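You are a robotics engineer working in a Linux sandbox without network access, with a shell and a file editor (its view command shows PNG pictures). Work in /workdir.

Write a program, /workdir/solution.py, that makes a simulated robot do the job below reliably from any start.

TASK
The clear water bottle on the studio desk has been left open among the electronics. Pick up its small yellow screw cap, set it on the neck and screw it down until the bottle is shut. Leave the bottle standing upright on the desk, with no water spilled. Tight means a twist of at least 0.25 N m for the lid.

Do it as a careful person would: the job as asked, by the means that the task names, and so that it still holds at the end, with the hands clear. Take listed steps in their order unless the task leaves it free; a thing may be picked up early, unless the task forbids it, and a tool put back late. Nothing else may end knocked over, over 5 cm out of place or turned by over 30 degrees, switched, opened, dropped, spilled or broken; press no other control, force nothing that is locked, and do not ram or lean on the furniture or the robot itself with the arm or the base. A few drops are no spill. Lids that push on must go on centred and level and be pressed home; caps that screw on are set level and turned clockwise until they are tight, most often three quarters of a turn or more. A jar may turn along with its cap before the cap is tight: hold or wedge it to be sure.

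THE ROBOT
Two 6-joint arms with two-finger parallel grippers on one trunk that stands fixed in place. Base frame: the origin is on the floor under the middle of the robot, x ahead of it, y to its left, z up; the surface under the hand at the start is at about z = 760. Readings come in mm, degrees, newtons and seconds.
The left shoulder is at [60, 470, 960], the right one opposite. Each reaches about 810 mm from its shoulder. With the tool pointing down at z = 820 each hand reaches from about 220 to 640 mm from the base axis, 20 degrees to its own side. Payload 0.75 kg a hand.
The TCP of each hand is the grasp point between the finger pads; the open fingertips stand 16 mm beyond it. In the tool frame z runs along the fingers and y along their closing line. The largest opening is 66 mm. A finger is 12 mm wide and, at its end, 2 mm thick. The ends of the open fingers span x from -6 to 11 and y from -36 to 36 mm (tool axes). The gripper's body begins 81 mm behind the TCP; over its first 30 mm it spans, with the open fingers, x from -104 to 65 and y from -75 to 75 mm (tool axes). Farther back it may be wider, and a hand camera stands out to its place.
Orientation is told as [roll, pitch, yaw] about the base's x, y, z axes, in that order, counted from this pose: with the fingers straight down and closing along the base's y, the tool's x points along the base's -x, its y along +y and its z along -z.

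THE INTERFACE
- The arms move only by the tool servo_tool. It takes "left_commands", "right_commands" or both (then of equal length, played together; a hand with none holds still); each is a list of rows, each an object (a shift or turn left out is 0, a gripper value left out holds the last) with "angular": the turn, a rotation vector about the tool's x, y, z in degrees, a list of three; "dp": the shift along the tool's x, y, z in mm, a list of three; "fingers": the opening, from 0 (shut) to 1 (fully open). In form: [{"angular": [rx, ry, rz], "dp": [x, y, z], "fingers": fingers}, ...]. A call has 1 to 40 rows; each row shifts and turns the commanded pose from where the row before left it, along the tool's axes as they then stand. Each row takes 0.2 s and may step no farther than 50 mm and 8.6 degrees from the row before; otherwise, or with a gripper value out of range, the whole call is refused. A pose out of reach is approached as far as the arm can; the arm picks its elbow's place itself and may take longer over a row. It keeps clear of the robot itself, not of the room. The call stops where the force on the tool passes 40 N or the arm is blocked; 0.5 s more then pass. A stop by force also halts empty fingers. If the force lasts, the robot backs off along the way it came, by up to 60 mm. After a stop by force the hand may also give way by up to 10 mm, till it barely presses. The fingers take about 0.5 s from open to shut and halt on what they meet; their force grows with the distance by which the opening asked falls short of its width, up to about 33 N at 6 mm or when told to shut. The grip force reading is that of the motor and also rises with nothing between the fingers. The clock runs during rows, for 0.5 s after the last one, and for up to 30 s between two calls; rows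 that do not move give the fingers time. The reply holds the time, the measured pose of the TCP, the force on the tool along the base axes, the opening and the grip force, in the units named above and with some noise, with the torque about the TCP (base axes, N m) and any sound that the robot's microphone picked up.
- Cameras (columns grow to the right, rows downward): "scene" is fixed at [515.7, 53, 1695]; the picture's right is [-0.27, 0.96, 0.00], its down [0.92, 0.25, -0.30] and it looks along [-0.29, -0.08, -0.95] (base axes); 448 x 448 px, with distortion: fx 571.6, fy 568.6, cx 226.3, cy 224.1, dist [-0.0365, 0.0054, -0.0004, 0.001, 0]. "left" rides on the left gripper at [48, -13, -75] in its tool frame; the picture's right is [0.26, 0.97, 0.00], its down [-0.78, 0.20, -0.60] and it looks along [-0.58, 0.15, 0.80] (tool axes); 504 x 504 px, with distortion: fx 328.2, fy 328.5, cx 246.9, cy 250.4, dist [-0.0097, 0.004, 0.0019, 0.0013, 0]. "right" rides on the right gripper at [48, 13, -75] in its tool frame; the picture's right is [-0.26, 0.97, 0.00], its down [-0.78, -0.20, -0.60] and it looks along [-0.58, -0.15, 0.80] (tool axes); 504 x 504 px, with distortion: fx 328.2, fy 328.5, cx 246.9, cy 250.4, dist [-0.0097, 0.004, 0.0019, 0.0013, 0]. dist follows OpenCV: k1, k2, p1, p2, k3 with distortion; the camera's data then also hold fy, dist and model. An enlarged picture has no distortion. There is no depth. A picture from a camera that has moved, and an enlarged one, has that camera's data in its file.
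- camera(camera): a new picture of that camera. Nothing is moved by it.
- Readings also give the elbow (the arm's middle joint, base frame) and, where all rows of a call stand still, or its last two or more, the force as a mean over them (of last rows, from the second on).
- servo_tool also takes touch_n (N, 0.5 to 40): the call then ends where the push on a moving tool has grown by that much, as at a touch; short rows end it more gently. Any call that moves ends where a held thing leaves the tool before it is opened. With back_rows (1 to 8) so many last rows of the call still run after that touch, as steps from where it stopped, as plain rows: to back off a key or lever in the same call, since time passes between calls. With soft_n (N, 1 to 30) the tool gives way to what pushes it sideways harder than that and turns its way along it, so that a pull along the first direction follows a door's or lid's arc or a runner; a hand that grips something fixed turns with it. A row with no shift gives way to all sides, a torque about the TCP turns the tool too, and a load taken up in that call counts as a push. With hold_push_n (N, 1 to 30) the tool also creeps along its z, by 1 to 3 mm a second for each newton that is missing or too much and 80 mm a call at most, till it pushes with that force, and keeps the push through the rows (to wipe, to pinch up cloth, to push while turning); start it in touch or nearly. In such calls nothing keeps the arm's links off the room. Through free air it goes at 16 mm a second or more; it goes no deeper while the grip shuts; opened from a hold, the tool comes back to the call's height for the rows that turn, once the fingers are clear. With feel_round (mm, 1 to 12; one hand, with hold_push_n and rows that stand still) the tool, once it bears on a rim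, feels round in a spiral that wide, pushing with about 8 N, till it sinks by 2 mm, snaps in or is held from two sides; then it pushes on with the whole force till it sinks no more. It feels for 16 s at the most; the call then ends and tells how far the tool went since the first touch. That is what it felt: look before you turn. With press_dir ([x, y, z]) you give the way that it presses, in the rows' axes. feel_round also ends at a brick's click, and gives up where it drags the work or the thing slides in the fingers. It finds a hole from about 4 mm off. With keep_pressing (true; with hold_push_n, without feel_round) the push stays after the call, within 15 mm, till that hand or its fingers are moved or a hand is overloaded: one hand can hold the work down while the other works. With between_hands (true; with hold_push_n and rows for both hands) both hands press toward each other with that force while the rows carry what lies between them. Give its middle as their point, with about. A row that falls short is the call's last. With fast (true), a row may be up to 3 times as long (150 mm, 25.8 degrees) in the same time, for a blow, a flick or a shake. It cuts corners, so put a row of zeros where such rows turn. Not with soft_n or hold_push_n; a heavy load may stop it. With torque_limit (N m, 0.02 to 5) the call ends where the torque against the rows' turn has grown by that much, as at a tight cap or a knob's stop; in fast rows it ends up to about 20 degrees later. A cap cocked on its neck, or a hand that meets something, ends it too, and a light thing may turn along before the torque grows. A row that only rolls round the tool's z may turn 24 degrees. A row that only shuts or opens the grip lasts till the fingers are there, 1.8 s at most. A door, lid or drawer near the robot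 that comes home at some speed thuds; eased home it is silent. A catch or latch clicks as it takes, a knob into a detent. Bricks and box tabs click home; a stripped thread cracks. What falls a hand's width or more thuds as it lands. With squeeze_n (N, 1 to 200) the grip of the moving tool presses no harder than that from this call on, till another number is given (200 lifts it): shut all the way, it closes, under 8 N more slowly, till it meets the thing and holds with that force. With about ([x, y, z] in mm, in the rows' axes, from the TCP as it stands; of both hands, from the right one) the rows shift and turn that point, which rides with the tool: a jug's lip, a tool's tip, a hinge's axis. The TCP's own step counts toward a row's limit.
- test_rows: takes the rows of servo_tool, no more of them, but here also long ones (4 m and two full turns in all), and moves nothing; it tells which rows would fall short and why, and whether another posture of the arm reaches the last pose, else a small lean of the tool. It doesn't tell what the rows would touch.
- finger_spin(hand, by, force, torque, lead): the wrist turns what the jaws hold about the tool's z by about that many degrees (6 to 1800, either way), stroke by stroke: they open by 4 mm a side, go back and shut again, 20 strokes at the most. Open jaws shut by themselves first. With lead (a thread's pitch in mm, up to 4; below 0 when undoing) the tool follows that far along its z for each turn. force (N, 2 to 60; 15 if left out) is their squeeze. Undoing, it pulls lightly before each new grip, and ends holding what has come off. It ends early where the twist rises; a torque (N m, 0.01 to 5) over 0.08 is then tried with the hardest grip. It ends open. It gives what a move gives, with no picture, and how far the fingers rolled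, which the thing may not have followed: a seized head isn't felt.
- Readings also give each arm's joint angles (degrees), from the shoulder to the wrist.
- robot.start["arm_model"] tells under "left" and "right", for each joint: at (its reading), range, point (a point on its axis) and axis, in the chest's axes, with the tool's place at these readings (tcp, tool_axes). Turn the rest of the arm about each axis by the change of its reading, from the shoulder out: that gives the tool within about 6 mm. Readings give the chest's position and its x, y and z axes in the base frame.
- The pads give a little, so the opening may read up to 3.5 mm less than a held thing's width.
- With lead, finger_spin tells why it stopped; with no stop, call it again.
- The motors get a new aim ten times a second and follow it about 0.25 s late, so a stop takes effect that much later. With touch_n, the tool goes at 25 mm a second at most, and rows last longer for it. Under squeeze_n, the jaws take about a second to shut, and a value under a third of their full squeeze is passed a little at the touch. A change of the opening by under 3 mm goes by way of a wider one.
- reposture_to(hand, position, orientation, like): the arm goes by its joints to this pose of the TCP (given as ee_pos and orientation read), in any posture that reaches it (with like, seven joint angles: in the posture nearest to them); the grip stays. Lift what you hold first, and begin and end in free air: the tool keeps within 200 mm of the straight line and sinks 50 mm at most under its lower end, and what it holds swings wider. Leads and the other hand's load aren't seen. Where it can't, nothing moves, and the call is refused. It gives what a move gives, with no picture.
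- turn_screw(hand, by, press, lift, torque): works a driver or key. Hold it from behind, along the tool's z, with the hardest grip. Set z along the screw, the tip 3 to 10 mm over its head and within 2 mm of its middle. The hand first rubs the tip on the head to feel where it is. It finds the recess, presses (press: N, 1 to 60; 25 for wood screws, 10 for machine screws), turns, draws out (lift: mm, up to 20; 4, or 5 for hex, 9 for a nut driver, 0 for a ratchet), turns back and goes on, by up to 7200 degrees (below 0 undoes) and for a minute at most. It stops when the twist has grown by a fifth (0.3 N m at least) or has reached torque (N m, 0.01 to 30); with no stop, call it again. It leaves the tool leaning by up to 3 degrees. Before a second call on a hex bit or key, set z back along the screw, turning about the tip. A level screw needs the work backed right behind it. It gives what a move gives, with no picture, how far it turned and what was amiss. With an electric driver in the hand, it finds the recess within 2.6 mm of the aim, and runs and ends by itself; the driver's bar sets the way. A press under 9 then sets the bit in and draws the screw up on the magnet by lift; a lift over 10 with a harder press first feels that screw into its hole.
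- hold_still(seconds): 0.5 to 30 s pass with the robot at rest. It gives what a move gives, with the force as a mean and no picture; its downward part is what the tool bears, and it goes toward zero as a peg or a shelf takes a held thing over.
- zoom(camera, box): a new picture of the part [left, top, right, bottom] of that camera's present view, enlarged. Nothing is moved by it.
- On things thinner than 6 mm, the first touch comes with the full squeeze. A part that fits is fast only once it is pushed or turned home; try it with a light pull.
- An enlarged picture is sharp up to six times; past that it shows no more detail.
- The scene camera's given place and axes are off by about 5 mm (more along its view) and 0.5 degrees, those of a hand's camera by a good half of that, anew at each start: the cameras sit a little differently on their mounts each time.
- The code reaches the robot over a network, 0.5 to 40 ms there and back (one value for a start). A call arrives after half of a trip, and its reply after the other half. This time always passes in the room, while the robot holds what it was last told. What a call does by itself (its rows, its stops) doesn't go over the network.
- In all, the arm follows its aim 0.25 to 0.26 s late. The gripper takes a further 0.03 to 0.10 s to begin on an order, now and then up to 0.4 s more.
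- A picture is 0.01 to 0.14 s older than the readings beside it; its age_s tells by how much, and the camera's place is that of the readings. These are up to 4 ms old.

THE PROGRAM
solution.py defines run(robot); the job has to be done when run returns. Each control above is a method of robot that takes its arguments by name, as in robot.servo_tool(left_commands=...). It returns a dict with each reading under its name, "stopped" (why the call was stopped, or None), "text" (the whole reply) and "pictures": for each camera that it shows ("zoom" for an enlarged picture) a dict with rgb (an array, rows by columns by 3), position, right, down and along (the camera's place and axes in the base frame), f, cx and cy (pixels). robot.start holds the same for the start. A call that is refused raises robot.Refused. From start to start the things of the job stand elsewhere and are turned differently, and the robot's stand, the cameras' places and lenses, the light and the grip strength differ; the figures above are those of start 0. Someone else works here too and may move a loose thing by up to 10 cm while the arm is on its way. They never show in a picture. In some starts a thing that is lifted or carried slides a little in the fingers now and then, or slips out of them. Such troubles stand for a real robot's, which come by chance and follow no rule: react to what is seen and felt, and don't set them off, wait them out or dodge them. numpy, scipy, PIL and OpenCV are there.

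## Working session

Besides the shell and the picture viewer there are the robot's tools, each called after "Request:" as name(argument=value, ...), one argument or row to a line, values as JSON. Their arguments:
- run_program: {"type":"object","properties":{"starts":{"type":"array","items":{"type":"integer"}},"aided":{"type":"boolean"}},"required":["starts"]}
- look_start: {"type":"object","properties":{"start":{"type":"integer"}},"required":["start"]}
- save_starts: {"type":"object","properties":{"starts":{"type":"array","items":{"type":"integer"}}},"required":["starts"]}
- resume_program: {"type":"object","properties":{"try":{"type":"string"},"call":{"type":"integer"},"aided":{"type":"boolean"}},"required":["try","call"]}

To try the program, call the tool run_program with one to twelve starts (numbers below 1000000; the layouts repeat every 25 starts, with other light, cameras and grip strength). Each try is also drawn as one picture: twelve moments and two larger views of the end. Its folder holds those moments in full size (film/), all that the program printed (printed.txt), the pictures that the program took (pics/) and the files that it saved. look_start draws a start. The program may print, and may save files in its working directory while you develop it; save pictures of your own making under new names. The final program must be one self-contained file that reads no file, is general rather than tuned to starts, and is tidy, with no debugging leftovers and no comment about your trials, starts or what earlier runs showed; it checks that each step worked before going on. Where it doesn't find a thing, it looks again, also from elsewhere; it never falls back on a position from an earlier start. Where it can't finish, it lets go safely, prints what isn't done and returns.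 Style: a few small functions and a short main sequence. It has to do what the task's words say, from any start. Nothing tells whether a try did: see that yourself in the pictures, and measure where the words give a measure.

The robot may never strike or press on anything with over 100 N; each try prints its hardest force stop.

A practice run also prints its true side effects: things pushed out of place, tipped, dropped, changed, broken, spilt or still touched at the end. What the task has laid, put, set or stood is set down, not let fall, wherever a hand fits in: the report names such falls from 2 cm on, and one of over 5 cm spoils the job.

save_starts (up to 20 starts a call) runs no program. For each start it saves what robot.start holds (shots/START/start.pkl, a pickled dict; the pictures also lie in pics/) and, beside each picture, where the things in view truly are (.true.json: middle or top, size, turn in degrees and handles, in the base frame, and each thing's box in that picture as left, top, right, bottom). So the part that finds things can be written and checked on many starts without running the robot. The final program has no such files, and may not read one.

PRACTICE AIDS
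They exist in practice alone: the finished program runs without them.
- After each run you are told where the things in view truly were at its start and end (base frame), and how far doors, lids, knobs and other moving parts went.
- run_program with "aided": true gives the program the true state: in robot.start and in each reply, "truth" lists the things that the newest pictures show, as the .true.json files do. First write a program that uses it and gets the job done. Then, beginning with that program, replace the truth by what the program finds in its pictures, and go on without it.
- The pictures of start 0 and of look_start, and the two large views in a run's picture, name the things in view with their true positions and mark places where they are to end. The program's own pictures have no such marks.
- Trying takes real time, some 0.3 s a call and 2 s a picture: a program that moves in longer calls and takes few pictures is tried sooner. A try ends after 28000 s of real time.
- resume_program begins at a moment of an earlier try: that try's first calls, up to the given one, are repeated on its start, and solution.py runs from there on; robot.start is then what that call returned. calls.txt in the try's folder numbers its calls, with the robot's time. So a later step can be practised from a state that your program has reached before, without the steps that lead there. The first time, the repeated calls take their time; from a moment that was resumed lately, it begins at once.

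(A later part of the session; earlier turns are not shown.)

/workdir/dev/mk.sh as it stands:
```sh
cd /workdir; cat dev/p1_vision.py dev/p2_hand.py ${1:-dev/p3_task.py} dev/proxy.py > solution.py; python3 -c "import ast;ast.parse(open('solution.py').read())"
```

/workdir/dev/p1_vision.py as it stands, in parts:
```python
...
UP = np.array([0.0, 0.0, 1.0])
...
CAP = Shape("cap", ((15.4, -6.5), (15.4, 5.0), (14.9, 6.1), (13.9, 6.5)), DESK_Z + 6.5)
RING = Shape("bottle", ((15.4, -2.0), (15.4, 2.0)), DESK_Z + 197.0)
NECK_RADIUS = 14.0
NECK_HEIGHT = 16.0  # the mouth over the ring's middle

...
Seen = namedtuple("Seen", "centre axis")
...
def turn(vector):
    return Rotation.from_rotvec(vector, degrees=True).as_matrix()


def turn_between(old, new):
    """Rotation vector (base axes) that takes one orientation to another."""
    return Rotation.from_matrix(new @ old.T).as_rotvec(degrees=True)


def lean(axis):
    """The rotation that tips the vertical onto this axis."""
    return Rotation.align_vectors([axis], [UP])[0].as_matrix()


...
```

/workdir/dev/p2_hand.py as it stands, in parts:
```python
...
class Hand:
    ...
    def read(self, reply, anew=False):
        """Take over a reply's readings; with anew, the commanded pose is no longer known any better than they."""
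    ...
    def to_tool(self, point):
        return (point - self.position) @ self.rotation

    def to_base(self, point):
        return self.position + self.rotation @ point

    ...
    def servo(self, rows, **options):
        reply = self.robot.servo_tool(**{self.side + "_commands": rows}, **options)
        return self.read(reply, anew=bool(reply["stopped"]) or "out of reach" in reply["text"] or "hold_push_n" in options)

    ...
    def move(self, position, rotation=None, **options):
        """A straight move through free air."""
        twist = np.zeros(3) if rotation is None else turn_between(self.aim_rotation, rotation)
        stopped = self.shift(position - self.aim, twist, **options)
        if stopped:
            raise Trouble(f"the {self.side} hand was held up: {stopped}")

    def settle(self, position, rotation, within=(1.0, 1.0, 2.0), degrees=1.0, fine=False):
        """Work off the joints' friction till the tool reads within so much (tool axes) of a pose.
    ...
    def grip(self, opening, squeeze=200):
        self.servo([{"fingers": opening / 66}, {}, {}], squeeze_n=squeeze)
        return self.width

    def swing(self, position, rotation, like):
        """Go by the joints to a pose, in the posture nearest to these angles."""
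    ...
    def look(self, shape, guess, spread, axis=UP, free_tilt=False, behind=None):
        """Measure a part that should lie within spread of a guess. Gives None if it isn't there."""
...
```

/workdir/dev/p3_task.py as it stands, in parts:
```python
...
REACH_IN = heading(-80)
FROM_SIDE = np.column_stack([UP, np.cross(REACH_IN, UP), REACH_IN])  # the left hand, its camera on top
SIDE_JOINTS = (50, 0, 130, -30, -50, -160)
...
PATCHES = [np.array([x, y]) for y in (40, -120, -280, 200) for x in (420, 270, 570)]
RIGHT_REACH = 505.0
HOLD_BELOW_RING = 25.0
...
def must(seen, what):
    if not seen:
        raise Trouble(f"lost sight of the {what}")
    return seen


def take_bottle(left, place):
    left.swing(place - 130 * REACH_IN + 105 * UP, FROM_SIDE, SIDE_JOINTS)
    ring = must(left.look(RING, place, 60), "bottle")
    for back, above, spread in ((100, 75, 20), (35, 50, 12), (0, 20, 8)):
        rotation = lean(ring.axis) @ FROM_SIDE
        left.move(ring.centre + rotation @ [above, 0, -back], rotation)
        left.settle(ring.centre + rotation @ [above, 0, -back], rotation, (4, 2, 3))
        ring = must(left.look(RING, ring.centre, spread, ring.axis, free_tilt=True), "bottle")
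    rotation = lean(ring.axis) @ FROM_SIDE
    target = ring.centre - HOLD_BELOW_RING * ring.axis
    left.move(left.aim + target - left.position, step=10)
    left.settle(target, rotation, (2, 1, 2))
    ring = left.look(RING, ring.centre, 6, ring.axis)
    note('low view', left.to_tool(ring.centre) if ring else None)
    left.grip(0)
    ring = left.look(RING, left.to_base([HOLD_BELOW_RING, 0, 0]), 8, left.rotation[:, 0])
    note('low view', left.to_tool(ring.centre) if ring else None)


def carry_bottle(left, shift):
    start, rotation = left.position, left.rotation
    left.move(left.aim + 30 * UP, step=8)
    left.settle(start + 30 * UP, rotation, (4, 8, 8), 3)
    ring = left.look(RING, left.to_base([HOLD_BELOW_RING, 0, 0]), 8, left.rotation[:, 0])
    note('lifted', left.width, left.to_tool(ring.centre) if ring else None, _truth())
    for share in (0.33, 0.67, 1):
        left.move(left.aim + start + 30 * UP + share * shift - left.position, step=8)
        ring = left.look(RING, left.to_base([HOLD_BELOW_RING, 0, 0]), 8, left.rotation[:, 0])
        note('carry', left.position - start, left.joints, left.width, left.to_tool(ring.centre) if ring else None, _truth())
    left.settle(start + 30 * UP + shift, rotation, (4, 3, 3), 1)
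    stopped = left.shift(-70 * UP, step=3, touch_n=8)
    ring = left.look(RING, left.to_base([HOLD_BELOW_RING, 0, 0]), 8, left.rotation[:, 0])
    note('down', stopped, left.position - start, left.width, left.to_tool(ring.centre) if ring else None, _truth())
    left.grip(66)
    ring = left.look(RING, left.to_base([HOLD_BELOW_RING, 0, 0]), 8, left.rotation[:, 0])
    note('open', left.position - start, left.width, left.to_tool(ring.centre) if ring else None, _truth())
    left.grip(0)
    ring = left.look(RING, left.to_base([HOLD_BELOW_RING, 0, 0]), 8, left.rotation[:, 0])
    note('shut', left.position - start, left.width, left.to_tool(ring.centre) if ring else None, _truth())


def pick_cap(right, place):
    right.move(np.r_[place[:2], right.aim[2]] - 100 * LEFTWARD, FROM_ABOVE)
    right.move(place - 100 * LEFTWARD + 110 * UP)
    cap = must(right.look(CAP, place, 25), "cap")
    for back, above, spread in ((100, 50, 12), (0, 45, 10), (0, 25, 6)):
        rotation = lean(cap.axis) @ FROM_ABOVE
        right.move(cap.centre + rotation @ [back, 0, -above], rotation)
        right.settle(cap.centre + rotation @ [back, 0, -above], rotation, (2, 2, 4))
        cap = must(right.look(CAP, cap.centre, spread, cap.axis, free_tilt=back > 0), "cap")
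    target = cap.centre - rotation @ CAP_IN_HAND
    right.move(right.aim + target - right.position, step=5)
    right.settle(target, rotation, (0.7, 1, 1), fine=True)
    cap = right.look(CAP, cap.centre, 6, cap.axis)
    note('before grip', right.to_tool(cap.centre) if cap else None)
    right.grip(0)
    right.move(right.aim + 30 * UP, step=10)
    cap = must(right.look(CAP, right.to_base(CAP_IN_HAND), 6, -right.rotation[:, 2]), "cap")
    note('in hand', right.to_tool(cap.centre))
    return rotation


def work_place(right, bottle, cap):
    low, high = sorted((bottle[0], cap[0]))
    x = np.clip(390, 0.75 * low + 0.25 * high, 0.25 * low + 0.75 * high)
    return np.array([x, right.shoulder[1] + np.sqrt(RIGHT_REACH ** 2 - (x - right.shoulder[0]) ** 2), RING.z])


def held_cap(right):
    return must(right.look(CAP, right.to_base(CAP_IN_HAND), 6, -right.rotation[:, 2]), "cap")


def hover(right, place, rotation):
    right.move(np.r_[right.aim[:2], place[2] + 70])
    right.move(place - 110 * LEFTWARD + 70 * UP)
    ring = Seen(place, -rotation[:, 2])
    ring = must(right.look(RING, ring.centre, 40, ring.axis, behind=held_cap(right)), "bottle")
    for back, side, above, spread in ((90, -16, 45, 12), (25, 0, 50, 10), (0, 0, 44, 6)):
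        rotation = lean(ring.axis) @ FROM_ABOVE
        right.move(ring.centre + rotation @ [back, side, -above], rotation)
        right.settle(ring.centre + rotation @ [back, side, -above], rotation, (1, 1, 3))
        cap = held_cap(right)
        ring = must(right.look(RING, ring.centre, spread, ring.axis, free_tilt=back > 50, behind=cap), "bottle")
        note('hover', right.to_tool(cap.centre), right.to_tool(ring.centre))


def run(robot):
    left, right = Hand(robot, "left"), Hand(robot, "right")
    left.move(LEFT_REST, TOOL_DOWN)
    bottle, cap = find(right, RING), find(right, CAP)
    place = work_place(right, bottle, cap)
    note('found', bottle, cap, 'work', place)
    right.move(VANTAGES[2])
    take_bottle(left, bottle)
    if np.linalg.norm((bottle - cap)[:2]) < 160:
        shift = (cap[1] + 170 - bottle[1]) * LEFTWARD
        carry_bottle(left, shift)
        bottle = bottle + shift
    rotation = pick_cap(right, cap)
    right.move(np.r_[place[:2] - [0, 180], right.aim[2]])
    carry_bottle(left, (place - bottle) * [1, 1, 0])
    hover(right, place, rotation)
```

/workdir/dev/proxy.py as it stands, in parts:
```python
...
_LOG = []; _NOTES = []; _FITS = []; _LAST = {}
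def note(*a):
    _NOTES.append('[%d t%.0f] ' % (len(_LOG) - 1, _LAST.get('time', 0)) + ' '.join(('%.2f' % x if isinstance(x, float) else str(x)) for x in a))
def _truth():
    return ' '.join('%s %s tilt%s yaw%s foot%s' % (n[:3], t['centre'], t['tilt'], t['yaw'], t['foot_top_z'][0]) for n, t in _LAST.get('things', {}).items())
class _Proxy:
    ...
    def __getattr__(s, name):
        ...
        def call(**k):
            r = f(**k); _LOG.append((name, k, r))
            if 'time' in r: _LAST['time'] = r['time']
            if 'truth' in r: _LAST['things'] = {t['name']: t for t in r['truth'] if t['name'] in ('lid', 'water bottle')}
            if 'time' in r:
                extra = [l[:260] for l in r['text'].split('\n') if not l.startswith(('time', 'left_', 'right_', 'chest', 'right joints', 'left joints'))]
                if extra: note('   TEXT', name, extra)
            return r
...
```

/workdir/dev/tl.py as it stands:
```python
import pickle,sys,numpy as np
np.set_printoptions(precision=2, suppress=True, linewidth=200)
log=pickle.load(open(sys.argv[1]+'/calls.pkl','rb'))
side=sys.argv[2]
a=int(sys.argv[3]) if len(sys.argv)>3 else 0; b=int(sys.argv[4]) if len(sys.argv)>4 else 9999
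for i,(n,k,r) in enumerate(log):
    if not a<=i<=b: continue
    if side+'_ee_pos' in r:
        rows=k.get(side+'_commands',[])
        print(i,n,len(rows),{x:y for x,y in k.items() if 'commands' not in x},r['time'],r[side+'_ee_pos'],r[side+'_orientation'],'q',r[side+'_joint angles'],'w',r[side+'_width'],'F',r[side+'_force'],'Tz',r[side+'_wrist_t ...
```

View /workdir/dev/m.png

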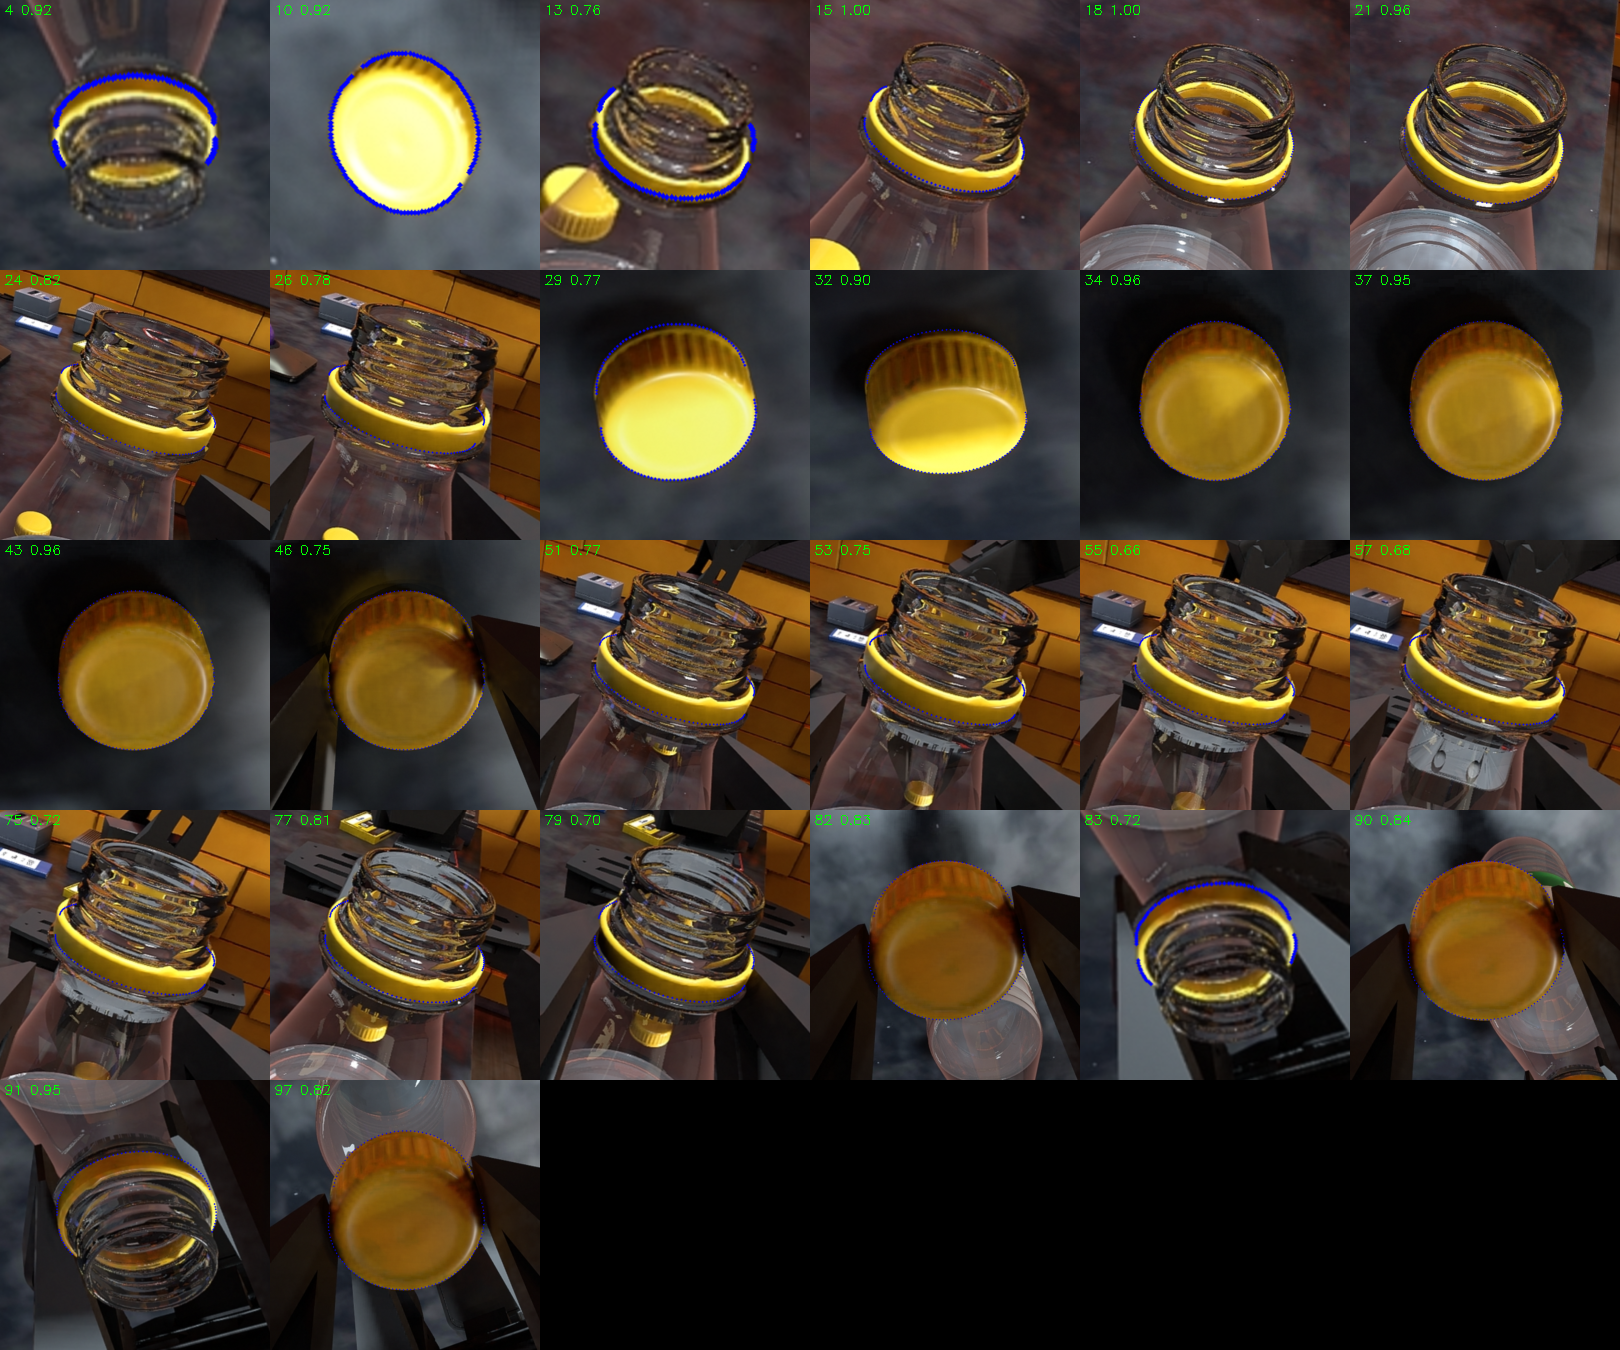

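View /workdir/runs/008_start7/film.png

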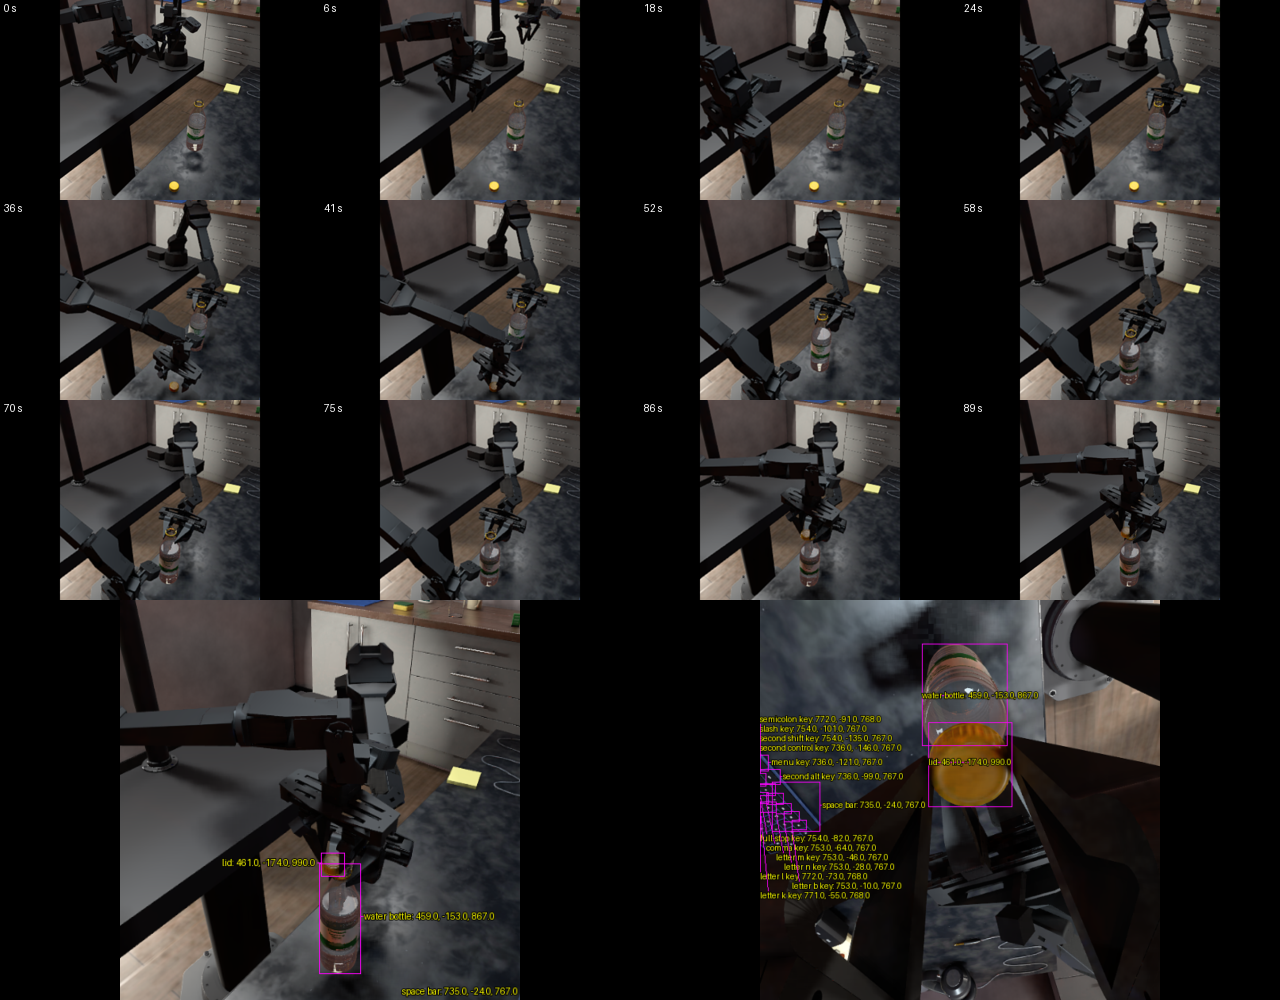

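```bash
cd /workdir; python3 dev/tl.py runs/008_start7 left 22 80 | cut -c1-260 | grep -v "servo_tool 0"; python3 - <<'E'
import pickle
log=pickle.load(open('/workdir/runs/008_start7/calls.pkl','rb'))
for i in (58,59,60): print(log[i][1])
print(log[60][2]['text'])
E
```

```text
22 servo_tool 5 {} 23.8 [444.2, 19.8, 919.0] [-47.6, 82.2, 52.4] q [36.1, 37.9, 0.0, 100.2, -55.3, -56.7, -152.3] w 65.9 F [-8.3, 4.9, 6.8] Tz 0.14  []
23 servo_tool 1 {} 24.5 [445.8, 21.4, 919.0] [-48.2, 82.3, 52.0] q [35.9, 37.9, 0.0, 100.2, -55.3, -56.9, -152.3] w 65.9 F [-7.2, 2.5, 5.5] Tz 0.29  []
25 servo_tool 3 {'squeeze_n': 200} 26.6 [445.6, 21.2, 919.5] [-48.8, 82.6, 51.3] q [35.8, 38.0, 0.0, 100.1, -55.3, -57.1, -152.2] w 34.3 F [-9.9, 5.3, 6.3] Tz 0.27  []
48 servo_tool 4 {} 45.6 [445.7, 21.5, 920.0] [-29.6, 82.1, 70.0] q [35.7, 37.2, 0.0, 99.8, -57.9, -55.2, -148.4] w 33.9 F [9.7, -8.1, -14.8] Tz -0.11  []
49 servo_tool 3 {} 46.8 [448.1, 21.6, 944.8] [-44.3, 82.5, 55.9] q [35.7, 34.5, 0.0, 99.9, -57.7, -54.7, -148.0] w 33.8 F [11.3, -7.3, -15.7] Tz -0.19  []
50 servo_tool 1 {} 47.5 [446.8, 21.0, 949.0] [-53.2, 82.9, 46.7] q [35.7, 34.5, 0.0, 99.9, -57.2, -55.7, -148.7] w 33.8 F [13.1, -10.6, -13.6] Tz 0.17  []
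52 servo_tool 8 {} 49.8 [447.2, -36.0, 973.5] [-71.8, 82.0, 28.1] q [41.3, 37.3, 0.0, 89.7, -55.1, -49.5, -146.7] w 33.8 F [-11.7, 12.8, 0.5] Tz -0.32  []
54 servo_tool 9 {} 52.4 [452.9, -103.5, 947.6] [-71.3, 82.1, 28.6] q [46.5, 48.6, 0.0, 73.0, -54.0, -42.9, -143.9] w 33.4 F [-12.8, 15.4, 0.9] Tz -0.27  []
56 servo_tool 8 {} 54.8 [458.5, -162.7, 947.5] [-71.0, 82.2, 29.0] q [50.2, 58.9, 0.0, 52.2, -61.3, -34.3, -132.5] w 33.4 F [-15.4, 21.1, 2.6] Tz -0.17  []
58 servo_tool 1 {} 55.7 [457.7, -162.9, 937.8] [-45.1, 82.5, 54.9] q [50.3, 58.9, 0.0, 52.1, -65.2, -32.6, -127.0] w 33.4 F [-2.4, 3.5, -4.0] Tz -0.19  []
59 servo_tool 2 {} 56.6 [456.4, -162.4, 932.9] [-37.0, 82.0, 62.9] q [50.4, 58.9, 0.0, 52.4, -66.5, -32.1, -125.6] w 33.4 F [14.4, -17.9, -12.9] Tz -0.2  []
60 servo_tool 2 {} 58.1 [456.0, -162.3, 931.3] [-40.7, 81.9, 59.6] q [50.6, 58.8, 0.0, 53.1, -64.7, -32.0, -127.8] w 33.8 F [-0.1, 0.0, -0.6] Tz -0.18 stopped in row 2 (left hand): the force on the tool passed its limit at 40 N (the readings are from after the
61 servo_tool 2 {} 59.1 [455.7, -161.7, 930.1] [-35.9, 82.0, 64.2] q [50.5, 58.8, 0.0, 53.1, -65.5, -32.1, -126.6] w 33.8 F [8.4, -11.8, -7.0] Tz 0.12  ['stops so far: 1, the hardest at 40 N']
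62 servo_tool 2 {} 60.0 [456.3, -161.8, 930.8] [-37.0, 82.2, 63.2] q [50.5, 58.8, 0.0, 53.1, -65.0, -32.1, -127.0] w 33.8 F [9.4, -14.0, -14.4] Tz -0.03  ['stops so far: 1, the hardest at 40 N']
63 servo_tool 2 {} 61.0 [455.4, -162.7, 932.9] [-40.0, 82.1, 59.9] q [50.5, 58.9, 0.0, 52.7, -65.7, -32.4, -126.7] w 33.8 F [7.7, -9.9, -17.5] Tz 0.18  ['stops so far: 1, the hardest at 40 N']
64 servo_tool 2 {} 62.0 [456.6, -163.5, 937.7] [-43.1, 82.5, 56.8] q [50.5, 58.9, 0.0, 52.1, -65.5, -32.5, -126.6] w 33.8 F [12.5, -18.1, -22.0] Tz 0.01  ['stops so far: 1, the hardest at 40 N']
65 servo_tool 2 {} 63.1 [456.3, -163.2, 938.2] [-45.3, 81.9, 54.5] q [50.4, 58.7, 0.0, 52.2, -66.1, -32.4, -126.7] w 33.8 F [0.6, 0.4, 0.4] Tz -0.18 stopped in row 2 (left hand): the force on the tool passed its limit at 40 N (the readings are from after the s
66 servo_tool 2 {} 64.0 [456.2, -162.6, 935.2] [-40.2, 82.2, 59.6] q [50.4, 58.7, 0.0, 52.6, -65.8, -32.4, -126.4] w 33.8 F [8.6, -11.8, -5.4] Tz 0.3  ['stops so far: 2, the hardest at 40 N']
67 servo_tool 2 {} 64.9 [457.7, -161.7, 934.3] [-39.9, 82.3, 60.6] q [50.4, 58.7, 0.0, 52.9, -64.8, -32.1, -127.2] w 33.8 F [16.1, -17.7, -11.9] Tz -0.32  ['stops so far: 2, the hardest at 40 N']
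68 servo_tool 2 {} 65.8 [457.4, -161.8, 934.1] [-38.8, 82.4, 61.5] q [50.4, 58.7, 0.0, 52.8, -65.1, -32.1, -126.8] w 33.8 F [12.3, -16.4, -13.9] Tz 0.36  ['stops so far: 2, the hardest at 40 N']
69 servo_tool 2 {} 66.8 [455.1, -162.4, 933.0] [-38.0, 82.0, 61.7] q [50.5, 58.7, 0.0, 52.8, -66.3, -32.3, -126.0] w 33.8 F [10.0, -12.1, -20.9] Tz 0.26  ['stops so far: 2, the hardest at 40 N']
70 servo_tool 2 {} 67.7 [456.4, -163.2, 937.1] [-42.1, 82.3, 58.0] q [50.5, 58.7, 0.0, 52.3, -65.6, -32.3, -126.5] w 33.8 F [14.8, -16.4, -24.3] Tz -0.27  ['stops so far: 2, the hardest at 40 N']
71 servo_tool 2 {} 68.9 [456.0, -163.5, 940.4] [-44.4, 82.2, 55.4] q [50.5, 58.6, 0.0, 52.1, -66.2, -32.3, -126.2] w 33.8 F [-0.7, 2.0, -0.4] Tz -0.2 stopped in row 2 (left hand): the force on the tool passed its limit at 40 N (the readings are from after the 
72 servo_tool 1 {} 69.6 [456.6, -162.1, 936.0] [-40.9, 82.5, 59.4] q [50.5, 58.5, 0.0, 53.0, -64.8, -32.2, -127.3] w 33.8 F [8.4, -9.6, -5.6] Tz -0.12  ['stops so far: 3, the hardest at 40 N']
73 servo_tool 2 {} 70.6 [454.9, -162.0, 933.4] [-37.6, 81.9, 62.2] q [50.5, 58.6, 0.0, 52.9, -66.4, -32.3, -126.0] w 33.8 F [4.8, -7.5, -10.9] Tz -0.07  ['stops so far: 3, the hardest at 40 N']
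74 servo_tool 24 {'touch_n': 8} 72.3 [455.8, -162.0, 934.7] [-42.1, 81.6, 57.9] q [50.5, 58.5, 0.0, 53.0, -65.9, -32.1, -127.0] w 33.8 F [-1.3, 1.4, -0.8] Tz -0.21 stopped in row 6 (left hand): the force on the tool changed by as much as was asked; the command
76 servo_tool 3 {'squeeze_n': 200} 73.9 [456.5, -162.0, 935.4] [-41.5, 82.0, 58.8] q [50.5, 58.5, 0.0, 53.0, -65.2, -32.1, -127.2] w 66.0 F [1.0, -1.6, -0.1] Tz 0.03  ['stops so far: 3, the hardest at 40 N']
78 servo_tool 3 {'squeeze_n': 200} 75.4 [456.1, -162.1, 935.4] [-42.9, 81.8, 57.2] q [50.5, 58.5, 0.0, 53.0, -65.3, -32.2, -127.4] w 24.9 F [3.0, -4.2, 0.0] Tz 0.06  ['stops so far: 3, the hardest at 40 N']
{'left_commands': [{'dp': [2.258775461666023, 1.8496987781079792, -0.656990805308929], 'angular': [-0.05901724664522381, -2.3466646491017866, -1.80086754563667]}]}
{'left_commands': [{'dp': [5.856683569251868, 0.04821980642000498, -0.6825608372532763], 'angular': [0.06329939120085698, 0.2047814542754405, 0.12352090426113378]}, {'dp': [5.8591753288307595, 0.034848447657788585, -0.6616698031077746], 'angular': [0.06329939120085698, 0.2047814542754405, 0.1235209042611338]}]}
{'left_commands': [{'dp': [8.248347194444182, -0.8351370558528342, -0.4021225239261085], 'angular': [0.14777933354789924, 0.7476224003079189, 0.36505880896438175]}, {'dp': [8.24738626638117, -0.8885846357507419, -0.29227552859836364], 'angular': [0.14777933354789927, 0.7476224003079189, 0.3650588089643818]}]}
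time: 58.1
left_ee_pos: [456.0, -162.3, 931.3]
left_orientation: [-40.7, 81.9, 59.6]
left_force: [-0.1, 0.0, -0.6]
left_wrist_torque: [-0.04, -0.05, -0.18]
left_width: 33.8
left_gripper_force: 30.3
left_joint angles: [50.6, 58.8, 0.0, 53.1, -64.7, -32.0, -127.8]
left_elbow: [242.9, 248.5, 1064.5]
right_ee_pos: [457.8, -341.6, 796.7]
right_orientation: [2.7, 2.3, 89.9]
right_force: [1.2, -1.3, -1.0]
right_wrist_torque: [0.14, -0.16, -0.02]
right_width: 30.2
right_gripper_force: 32.7
right_joint angles: [18.5, 29.8, 0.0, 100.6, -1.7, 52.8, -70.3]
right_elbow: [249.7, -406.4, 1186.6]
left joints allow a turn about the tool's z of: [40.0, -300.0]
chest position: [0.2, -0.1, 960.1]
chest axes: [[1.0, 0.0, -0.0001], [0.0, 1.0, 0.0], [0.0001, 0.0, 1.0]]
stops so far: 1, the hardest at 40 N
stopped in row 2 (left hand): the force on the tool passed its limit at 40 N (the readings are from after the stop); the commanded pose is now the measured one
```

```bash
cd /workdir; python3 dev/tl.py runs/008_start7 right 78 99 | cut -c1-200; python3 - <<'E'
p=open('dev/p1_vision.py').read()
p=p.replace('DESK_Z + 197.0','DESK_Z + 193.0').replace('NECK_HEIGHT = 16.0','NECK_HEIGHT = 19.0')
open('dev/p1_vision.py','w').write(p)
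p=open('dev/proxy.py').read()
p=p.replace("'right joints', 'left joints')","'right joints', 'left joints', 'stops so far')")
open('dev/proxy.py','w').write(p)
p=open('dev/p3_task.py').read()
a=p.index('def take_bottle'); b=p.index('def pick_cap')
p=p[:a]+'''def neck_in_hand(left):
    return left.look(RING, left.to_base([HOLD_BELOW_RING, 0, 0]), 14, left.rotation[:, 0])


def grip_bottle(left, ring):
    rotation = lean(ring.axis) @ FROM_SIDE
    for _ in range(4):
        left.settle(ring.centre - HOLD_BELOW_RING * ring.axis, rotation, (3, 1, 2), fine=True)
        ring = must(left.look(RING, ring.centre, 10, ring.axis), "bottle")
        note('low view', left.to_tool(ring.centre))
        if np.all(np.abs(left.to_tool(ring.centre) - [HOLD_BELOW_RING, 0, 0]) < (5, 1.5, 3)):
            break
    left.grip(0)
    ring = neck_in_hand(left)
    note('gripped', left.to_tool(ring.centre) if ring else None)


def take_bottle(left, place):
    left.swing(place - 130 * REACH_IN + 105 * UP, FROM_SIDE, SIDE_JOINTS)
    ring = must(left.look(RING, place, 60), "bottle")
    for back, above, spread in ((100, 75, 20), (25, 35, 14)):
        rotation = lean(ring.axis) @ FROM_SIDE
        left.move(ring.centre + rotation @ [above, 0, -back], rotation)
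        ring = must(left.look(RING, ring.centre, spread, ring.axis, free_tilt=True), "bottle")
    left.move(ring.centre - HOLD_BELOW_RING * ring.axis, lean(ring.axis) @ FROM_SIDE, step=10)
    grip_bottle(left, ring)
    return ring.axis


def carry_bottle(left, shift, axis):
    start, rotation = left.position, left.rotation
    left.settle(start + 22 * UP, rotation, (4, 8, 8), 2)
    ring = neck_in_hand(left)
    note('lifted', left.width, left.to_tool(ring.centre) if ring else None, _truth())
    for share in np.linspace(0, 1, 2 + int(np.linalg.norm(shift) / 20))[1:]:
        left.move(left.aim + start + 22 * UP + share * shift - left.position,
                  turn(turn_between(left.rotation, rotation)) @ left.aim_rotation, step=8)
        note('carry', left.position - start, left.joints, left.width, _LOG[-1][2]['left_force'], _truth())
    left.servo([{}] * 20, hold_push_n=3, press_dir=(-UP @ left.aim_rotation).tolist())
    ring = neck_in_hand(left)
    note('down', left.position - start, left.width, _LOG[-2][2]['left_force'], left.to_tool(ring.centre) if ring else None, _truth())
    left.grip(66)
    ring = must(neck_in_hand(left), "bottle")
    note('open', left.position - start, left.width, left.to_tool(ring.centre) if ring else None, _truth())
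    grip_bottle(left, Seen(ring.centre, axis))


'''+p[b:]
a=p.index('def work_place'); b=p.index('def held_cap')
p=p[:a]+'''def work_place(right, bottle, cap):
    x = np.clip(410, *sorted((bottle[0], cap[0])))
    return np.array([x, right.shoulder[1] + np.sqrt(RIGHT_REACH ** 2 - (x - right.shoulder[0]) ** 2), RING.z])


'''+p[b:]
a=p.index('    for back, side, above'); b=p.index('def run')
p=p[:a]+'''    for back, side, above, spread in ((-10, 0, 56, 10), (-8, 0, 46, 6), (0, 0, 46, 4), (0, 0, 44, 4)):
        right.move(ring.centre + rotation @ [back, side, -above], rotation)
        right.settle(ring.centre + rotation @ [back, side, -above], rotation, (0.5, 0.5, 3))
        cap = held_cap(right)
        ring = right.look(RING, ring.centre, spread, ring.axis, behind=cap) or ring
        note('hover', right.to_tool(cap.centre), right.to_tool(ring.centre))


'''+p[b:]
p=p.replace('    take_bottle(left, bottle)','    axis = take_bottle(left, bottle)').replace('carry_bottle(left, shift)\n','carry_bottle(left, shift, axis)\n').replace('* [1, 1, 0])','* [1, 1, 0], axis)').replace('RIGHT_REACH = 505.0','RIGHT_REACH = 510.0')
open('dev/p3_task.py','w').write(p)
E
sh dev/mk.sh
```

```text
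78 servo_tool 0 {'squeeze_n': 200} 75.4 [456.7, -340.9, 796.6] [2.7, 2.3, 90.0] q [18.6, 29.8, 0.0, 100.7, -1.7, 52.9, -70.2] w 30.2 F [0.5, 0.4, -1.0] Tz -0.05  ['stops so far: 3, the hardest at 40 N
80 servo_tool 8 {} 77.7 [461.8, -342.8, 1003.2] [4.1, 3.0, 89.9] q [18.3, 16.0, 0.0, 79.7, -1.6, 89.2, -71.5] w 30.2 F [1.3, 1.2, -8.4] Tz -0.02  ['stops so far: 3, the hardest at 40 N']
81 servo_tool 3 {} 78.8 [462.2, -276.6, 1019.5] [2.2, 2.4, 89.9] q [26.2, 19.6, 0.0, 71.1, -1.2, 92.4, -63.7] w 30.2 F [-15.2, -7.6, -7.0] Tz 0.04  ['stops so far: 3, the hardest at 40 N']
84 servo_tool 2 {} 80.8 [478.3, -245.1, 992.9] [2.5, 2.0, 90.0] q [28.5, 26.3, 0.0, 65.7, -0.6, 91.2, -61.4] w 30.2 F [-9.1, -4.8, -0.4] Tz 0.02  ['stops so far: 3, the hardest at 40 N']
85 servo_tool 1 {} 81.5 [479.2, -241.3, 992.9] [1.8, 1.7, 90.0] q [28.9, 26.2, 0.0, 65.7, -0.7, 90.4, -61.1] w 30.2 F [8.1, 4.0, 1.6] Tz 0.04  ['stops so far: 3, the hardest at 40 N']
86 servo_tool 1 {} 82.2 [478.5, -241.5, 991.2] [1.4, 2.2, 90.0] q [29.2, 26.0, 0.0, 66.4, -1.3, 89.9, -60.8] w 30.2 F [20.8, 11.0, 2.7] Tz 0.04  ['stops so far: 3, the hardest at 40 N']
87 servo_tool 1 {} 82.9 [476.9, -242.5, 996.3] [1.2, 2.1, 90.0] q [29.2, 25.4, 0.0, 66.4, -1.3, 90.3, -60.8] w 30.2 F [4.5, 3.7, -6.3] Tz -0.03  ['stops so far: 3, the hardest at 40 N']
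88 servo_tool 1 {} 83.7 [476.2, -242.7, 998.6] [1.3, 2.2, 90.0] q [29.2, 25.3, 0.0, 66.1, -1.3, 90.8, -60.8] w 30.2 F [1.4, 1.8, -8.0] Tz -0.05  ['stops so far: 3, the hardest at 40 N']
89 servo_tool 1 {} 84.4 [476.8, -243.4, 1000.5] [1.1, 2.1, 89.9] q [29.1, 25.1, 0.0, 66.1, -1.3, 90.8, -60.9] w 30.2 F [5.2, 4.2, -4.4] Tz -0.05  ['stops so far: 3, the hardest at 40 N']
92 servo_tool 3 {} 86.1 [463.8, -176.4, 994.5] [4.0, 0.3, 90.1] q [35.2, 32.5, 0.0, 55.0, 2.1, 95.9, -54.8] w 30.2 F [-13.8, -10.3, -4.3] Tz 0.01  ['stops so far: 3, the hardest at 40 N']
93 servo_tool 1 {} 86.8 [463.7, -174.9, 994.5] [3.8, 0.2, 89.7] q [35.4, 32.5, 0.0, 55.0, 2.0, 95.7, -54.3] w 30.2 F [2.7, 2.5, 2.0] Tz 0.05  ['stops so far: 3, the hardest at 40 N']
94 servo_tool 1 {} 87.5 [465.5, -174.7, 993.3] [3.2, 0.2, 89.9] q [35.4, 32.5, 0.0, 55.2, 1.6, 95.0, -54.5] w 30.2 F [20.8, 13.7, 5.0] Tz 0.01  ['stops so far: 3, the hardest at 40 N']
95 servo_tool 1 {} 88.3 [463.8, -176.1, 996.0] [3.4, 0.4, 90.0] q [35.4, 32.2, 0.0, 55.4, 1.6, 95.5, -54.5] w 30.2 F [5.4, 2.1, -6.0] Tz -0.01  ['stops so far: 3, the hardest at 40 N']
96 servo_tool 1 {} 89.0 [462.8, -176.1, 1002.7] [2.8, 0.0, 90.1] q [35.5, 31.4, 0.0, 55.3, 1.6, 95.6, -54.5] w 30.2 F [11.6, 7.0, 0.3] Tz 0.02  ['stops so far: 3, the hardest at 40 N']
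```

Request:
run_program(
  starts=[7],
  aided=true,
)

```text
start 7: the program ran to its end; ended at 103 s after 123 calls; force stops 0; side effects: water is still touched; water/cap is still touched; picture: runs/009_start7/film.png
truly, at the start (base frame, mm): water bottle middle [448.0, 29.0, 866.0], turned 30.0 degrees; lid middle [490.0, -170.0, 766.0], turned -90.0 degrees
truly, at the end (base frame, mm): water bottle middle [445.0, -139.0, 867.0], turned 27.0 degrees; lid middle [447.0, -139.0, 987.0], turned -89.0 degrees; second alt key middle [736.0, -99.0, 767.0], slid to -0.0 (shut 0.0, open 1.0); space bar middle [735.0, -24.0, 767.0], slid to -0.0 (shut 0.0, open 1.0); full-stop key middle [754.0, -82.0, 767.0], slid to -0.0 (shut 0.0, open 1.0); comma key middle [753.0, -64.0, 767.0], slid to -0.0 (shut 0.0, open 1.0); letter m key middle [753.0, -46.0, 767.0], slid to -0.0 (shut 0.0, open 1.0); letter n key middle [753.0, -28.0, 767.0], slid to -0.0 (shut 0.0, open 1.0); semicolon key middle [772.0, -91.0, 768.0], slid to -0.0 (shut 0.0, open 1.0); letter l key middle [772.0, -73.0, 768.0], slid to -0.0 (shut 0.0, open 1.0); letter b key middle [753.0, -10.0, 767.0], slid to -0.0 (shut 0.0, open 1.0); letter k key middle [771.0, -55.0, 768.0], slid to -0.0 (shut 0.0, open 1.0); letter v key middle [752.0, 9.0, 767.0], slid to -0.0 (shut 0.0, open 1.0); letter j key middle [771.0, -37.0, 768.0], slid to -0.0 (shut 0.0, open 1.0); alt key middle [733.0, 51.0, 767.0], slid to -0.0 (shut 0.0, open 1.0); letter h key middle [771.0, -19.0, 768.0], slid to -0.0 (shut 0.0, open 1.0)
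truly, parts that move: keypad enter key slides from 0 (shut) to 1 (open) mm: -0 at the start, -0 to -0 on the way, -0 at the end; keypad full-stop key slides from 0 (shut) to 1 (open) mm: -0 at the start, -0 to -0 on the way, -0 at the end; keypad zero key slides from 0 (shut) to 1 (open) mm: -0 at the start, -0 to -0 on the way, -0 at the end; keypad tab key slides from 0 (shut) to 1 (open) mm: -0 at the start, -0 to -0 on the way, -0 at the end; keypad three key slides from 0 (shut) to 1 (open) mm: -0 at the start, -0 to -0 on the way, -0 at the end; right arrow key slides from 0 (shut) to 1 (open) mm: -0 at the start, -0 to -0 on the way, -0 at the end; keypad two key slides from 0 (shut) to 1 (open) mm: -0 at the start, -0 to -0 on the way, -0 at the end; control key slides from 0 (shut) to 1 (open) mm: -0 at the start, -0 to -0 on the way, -0 at the end
```

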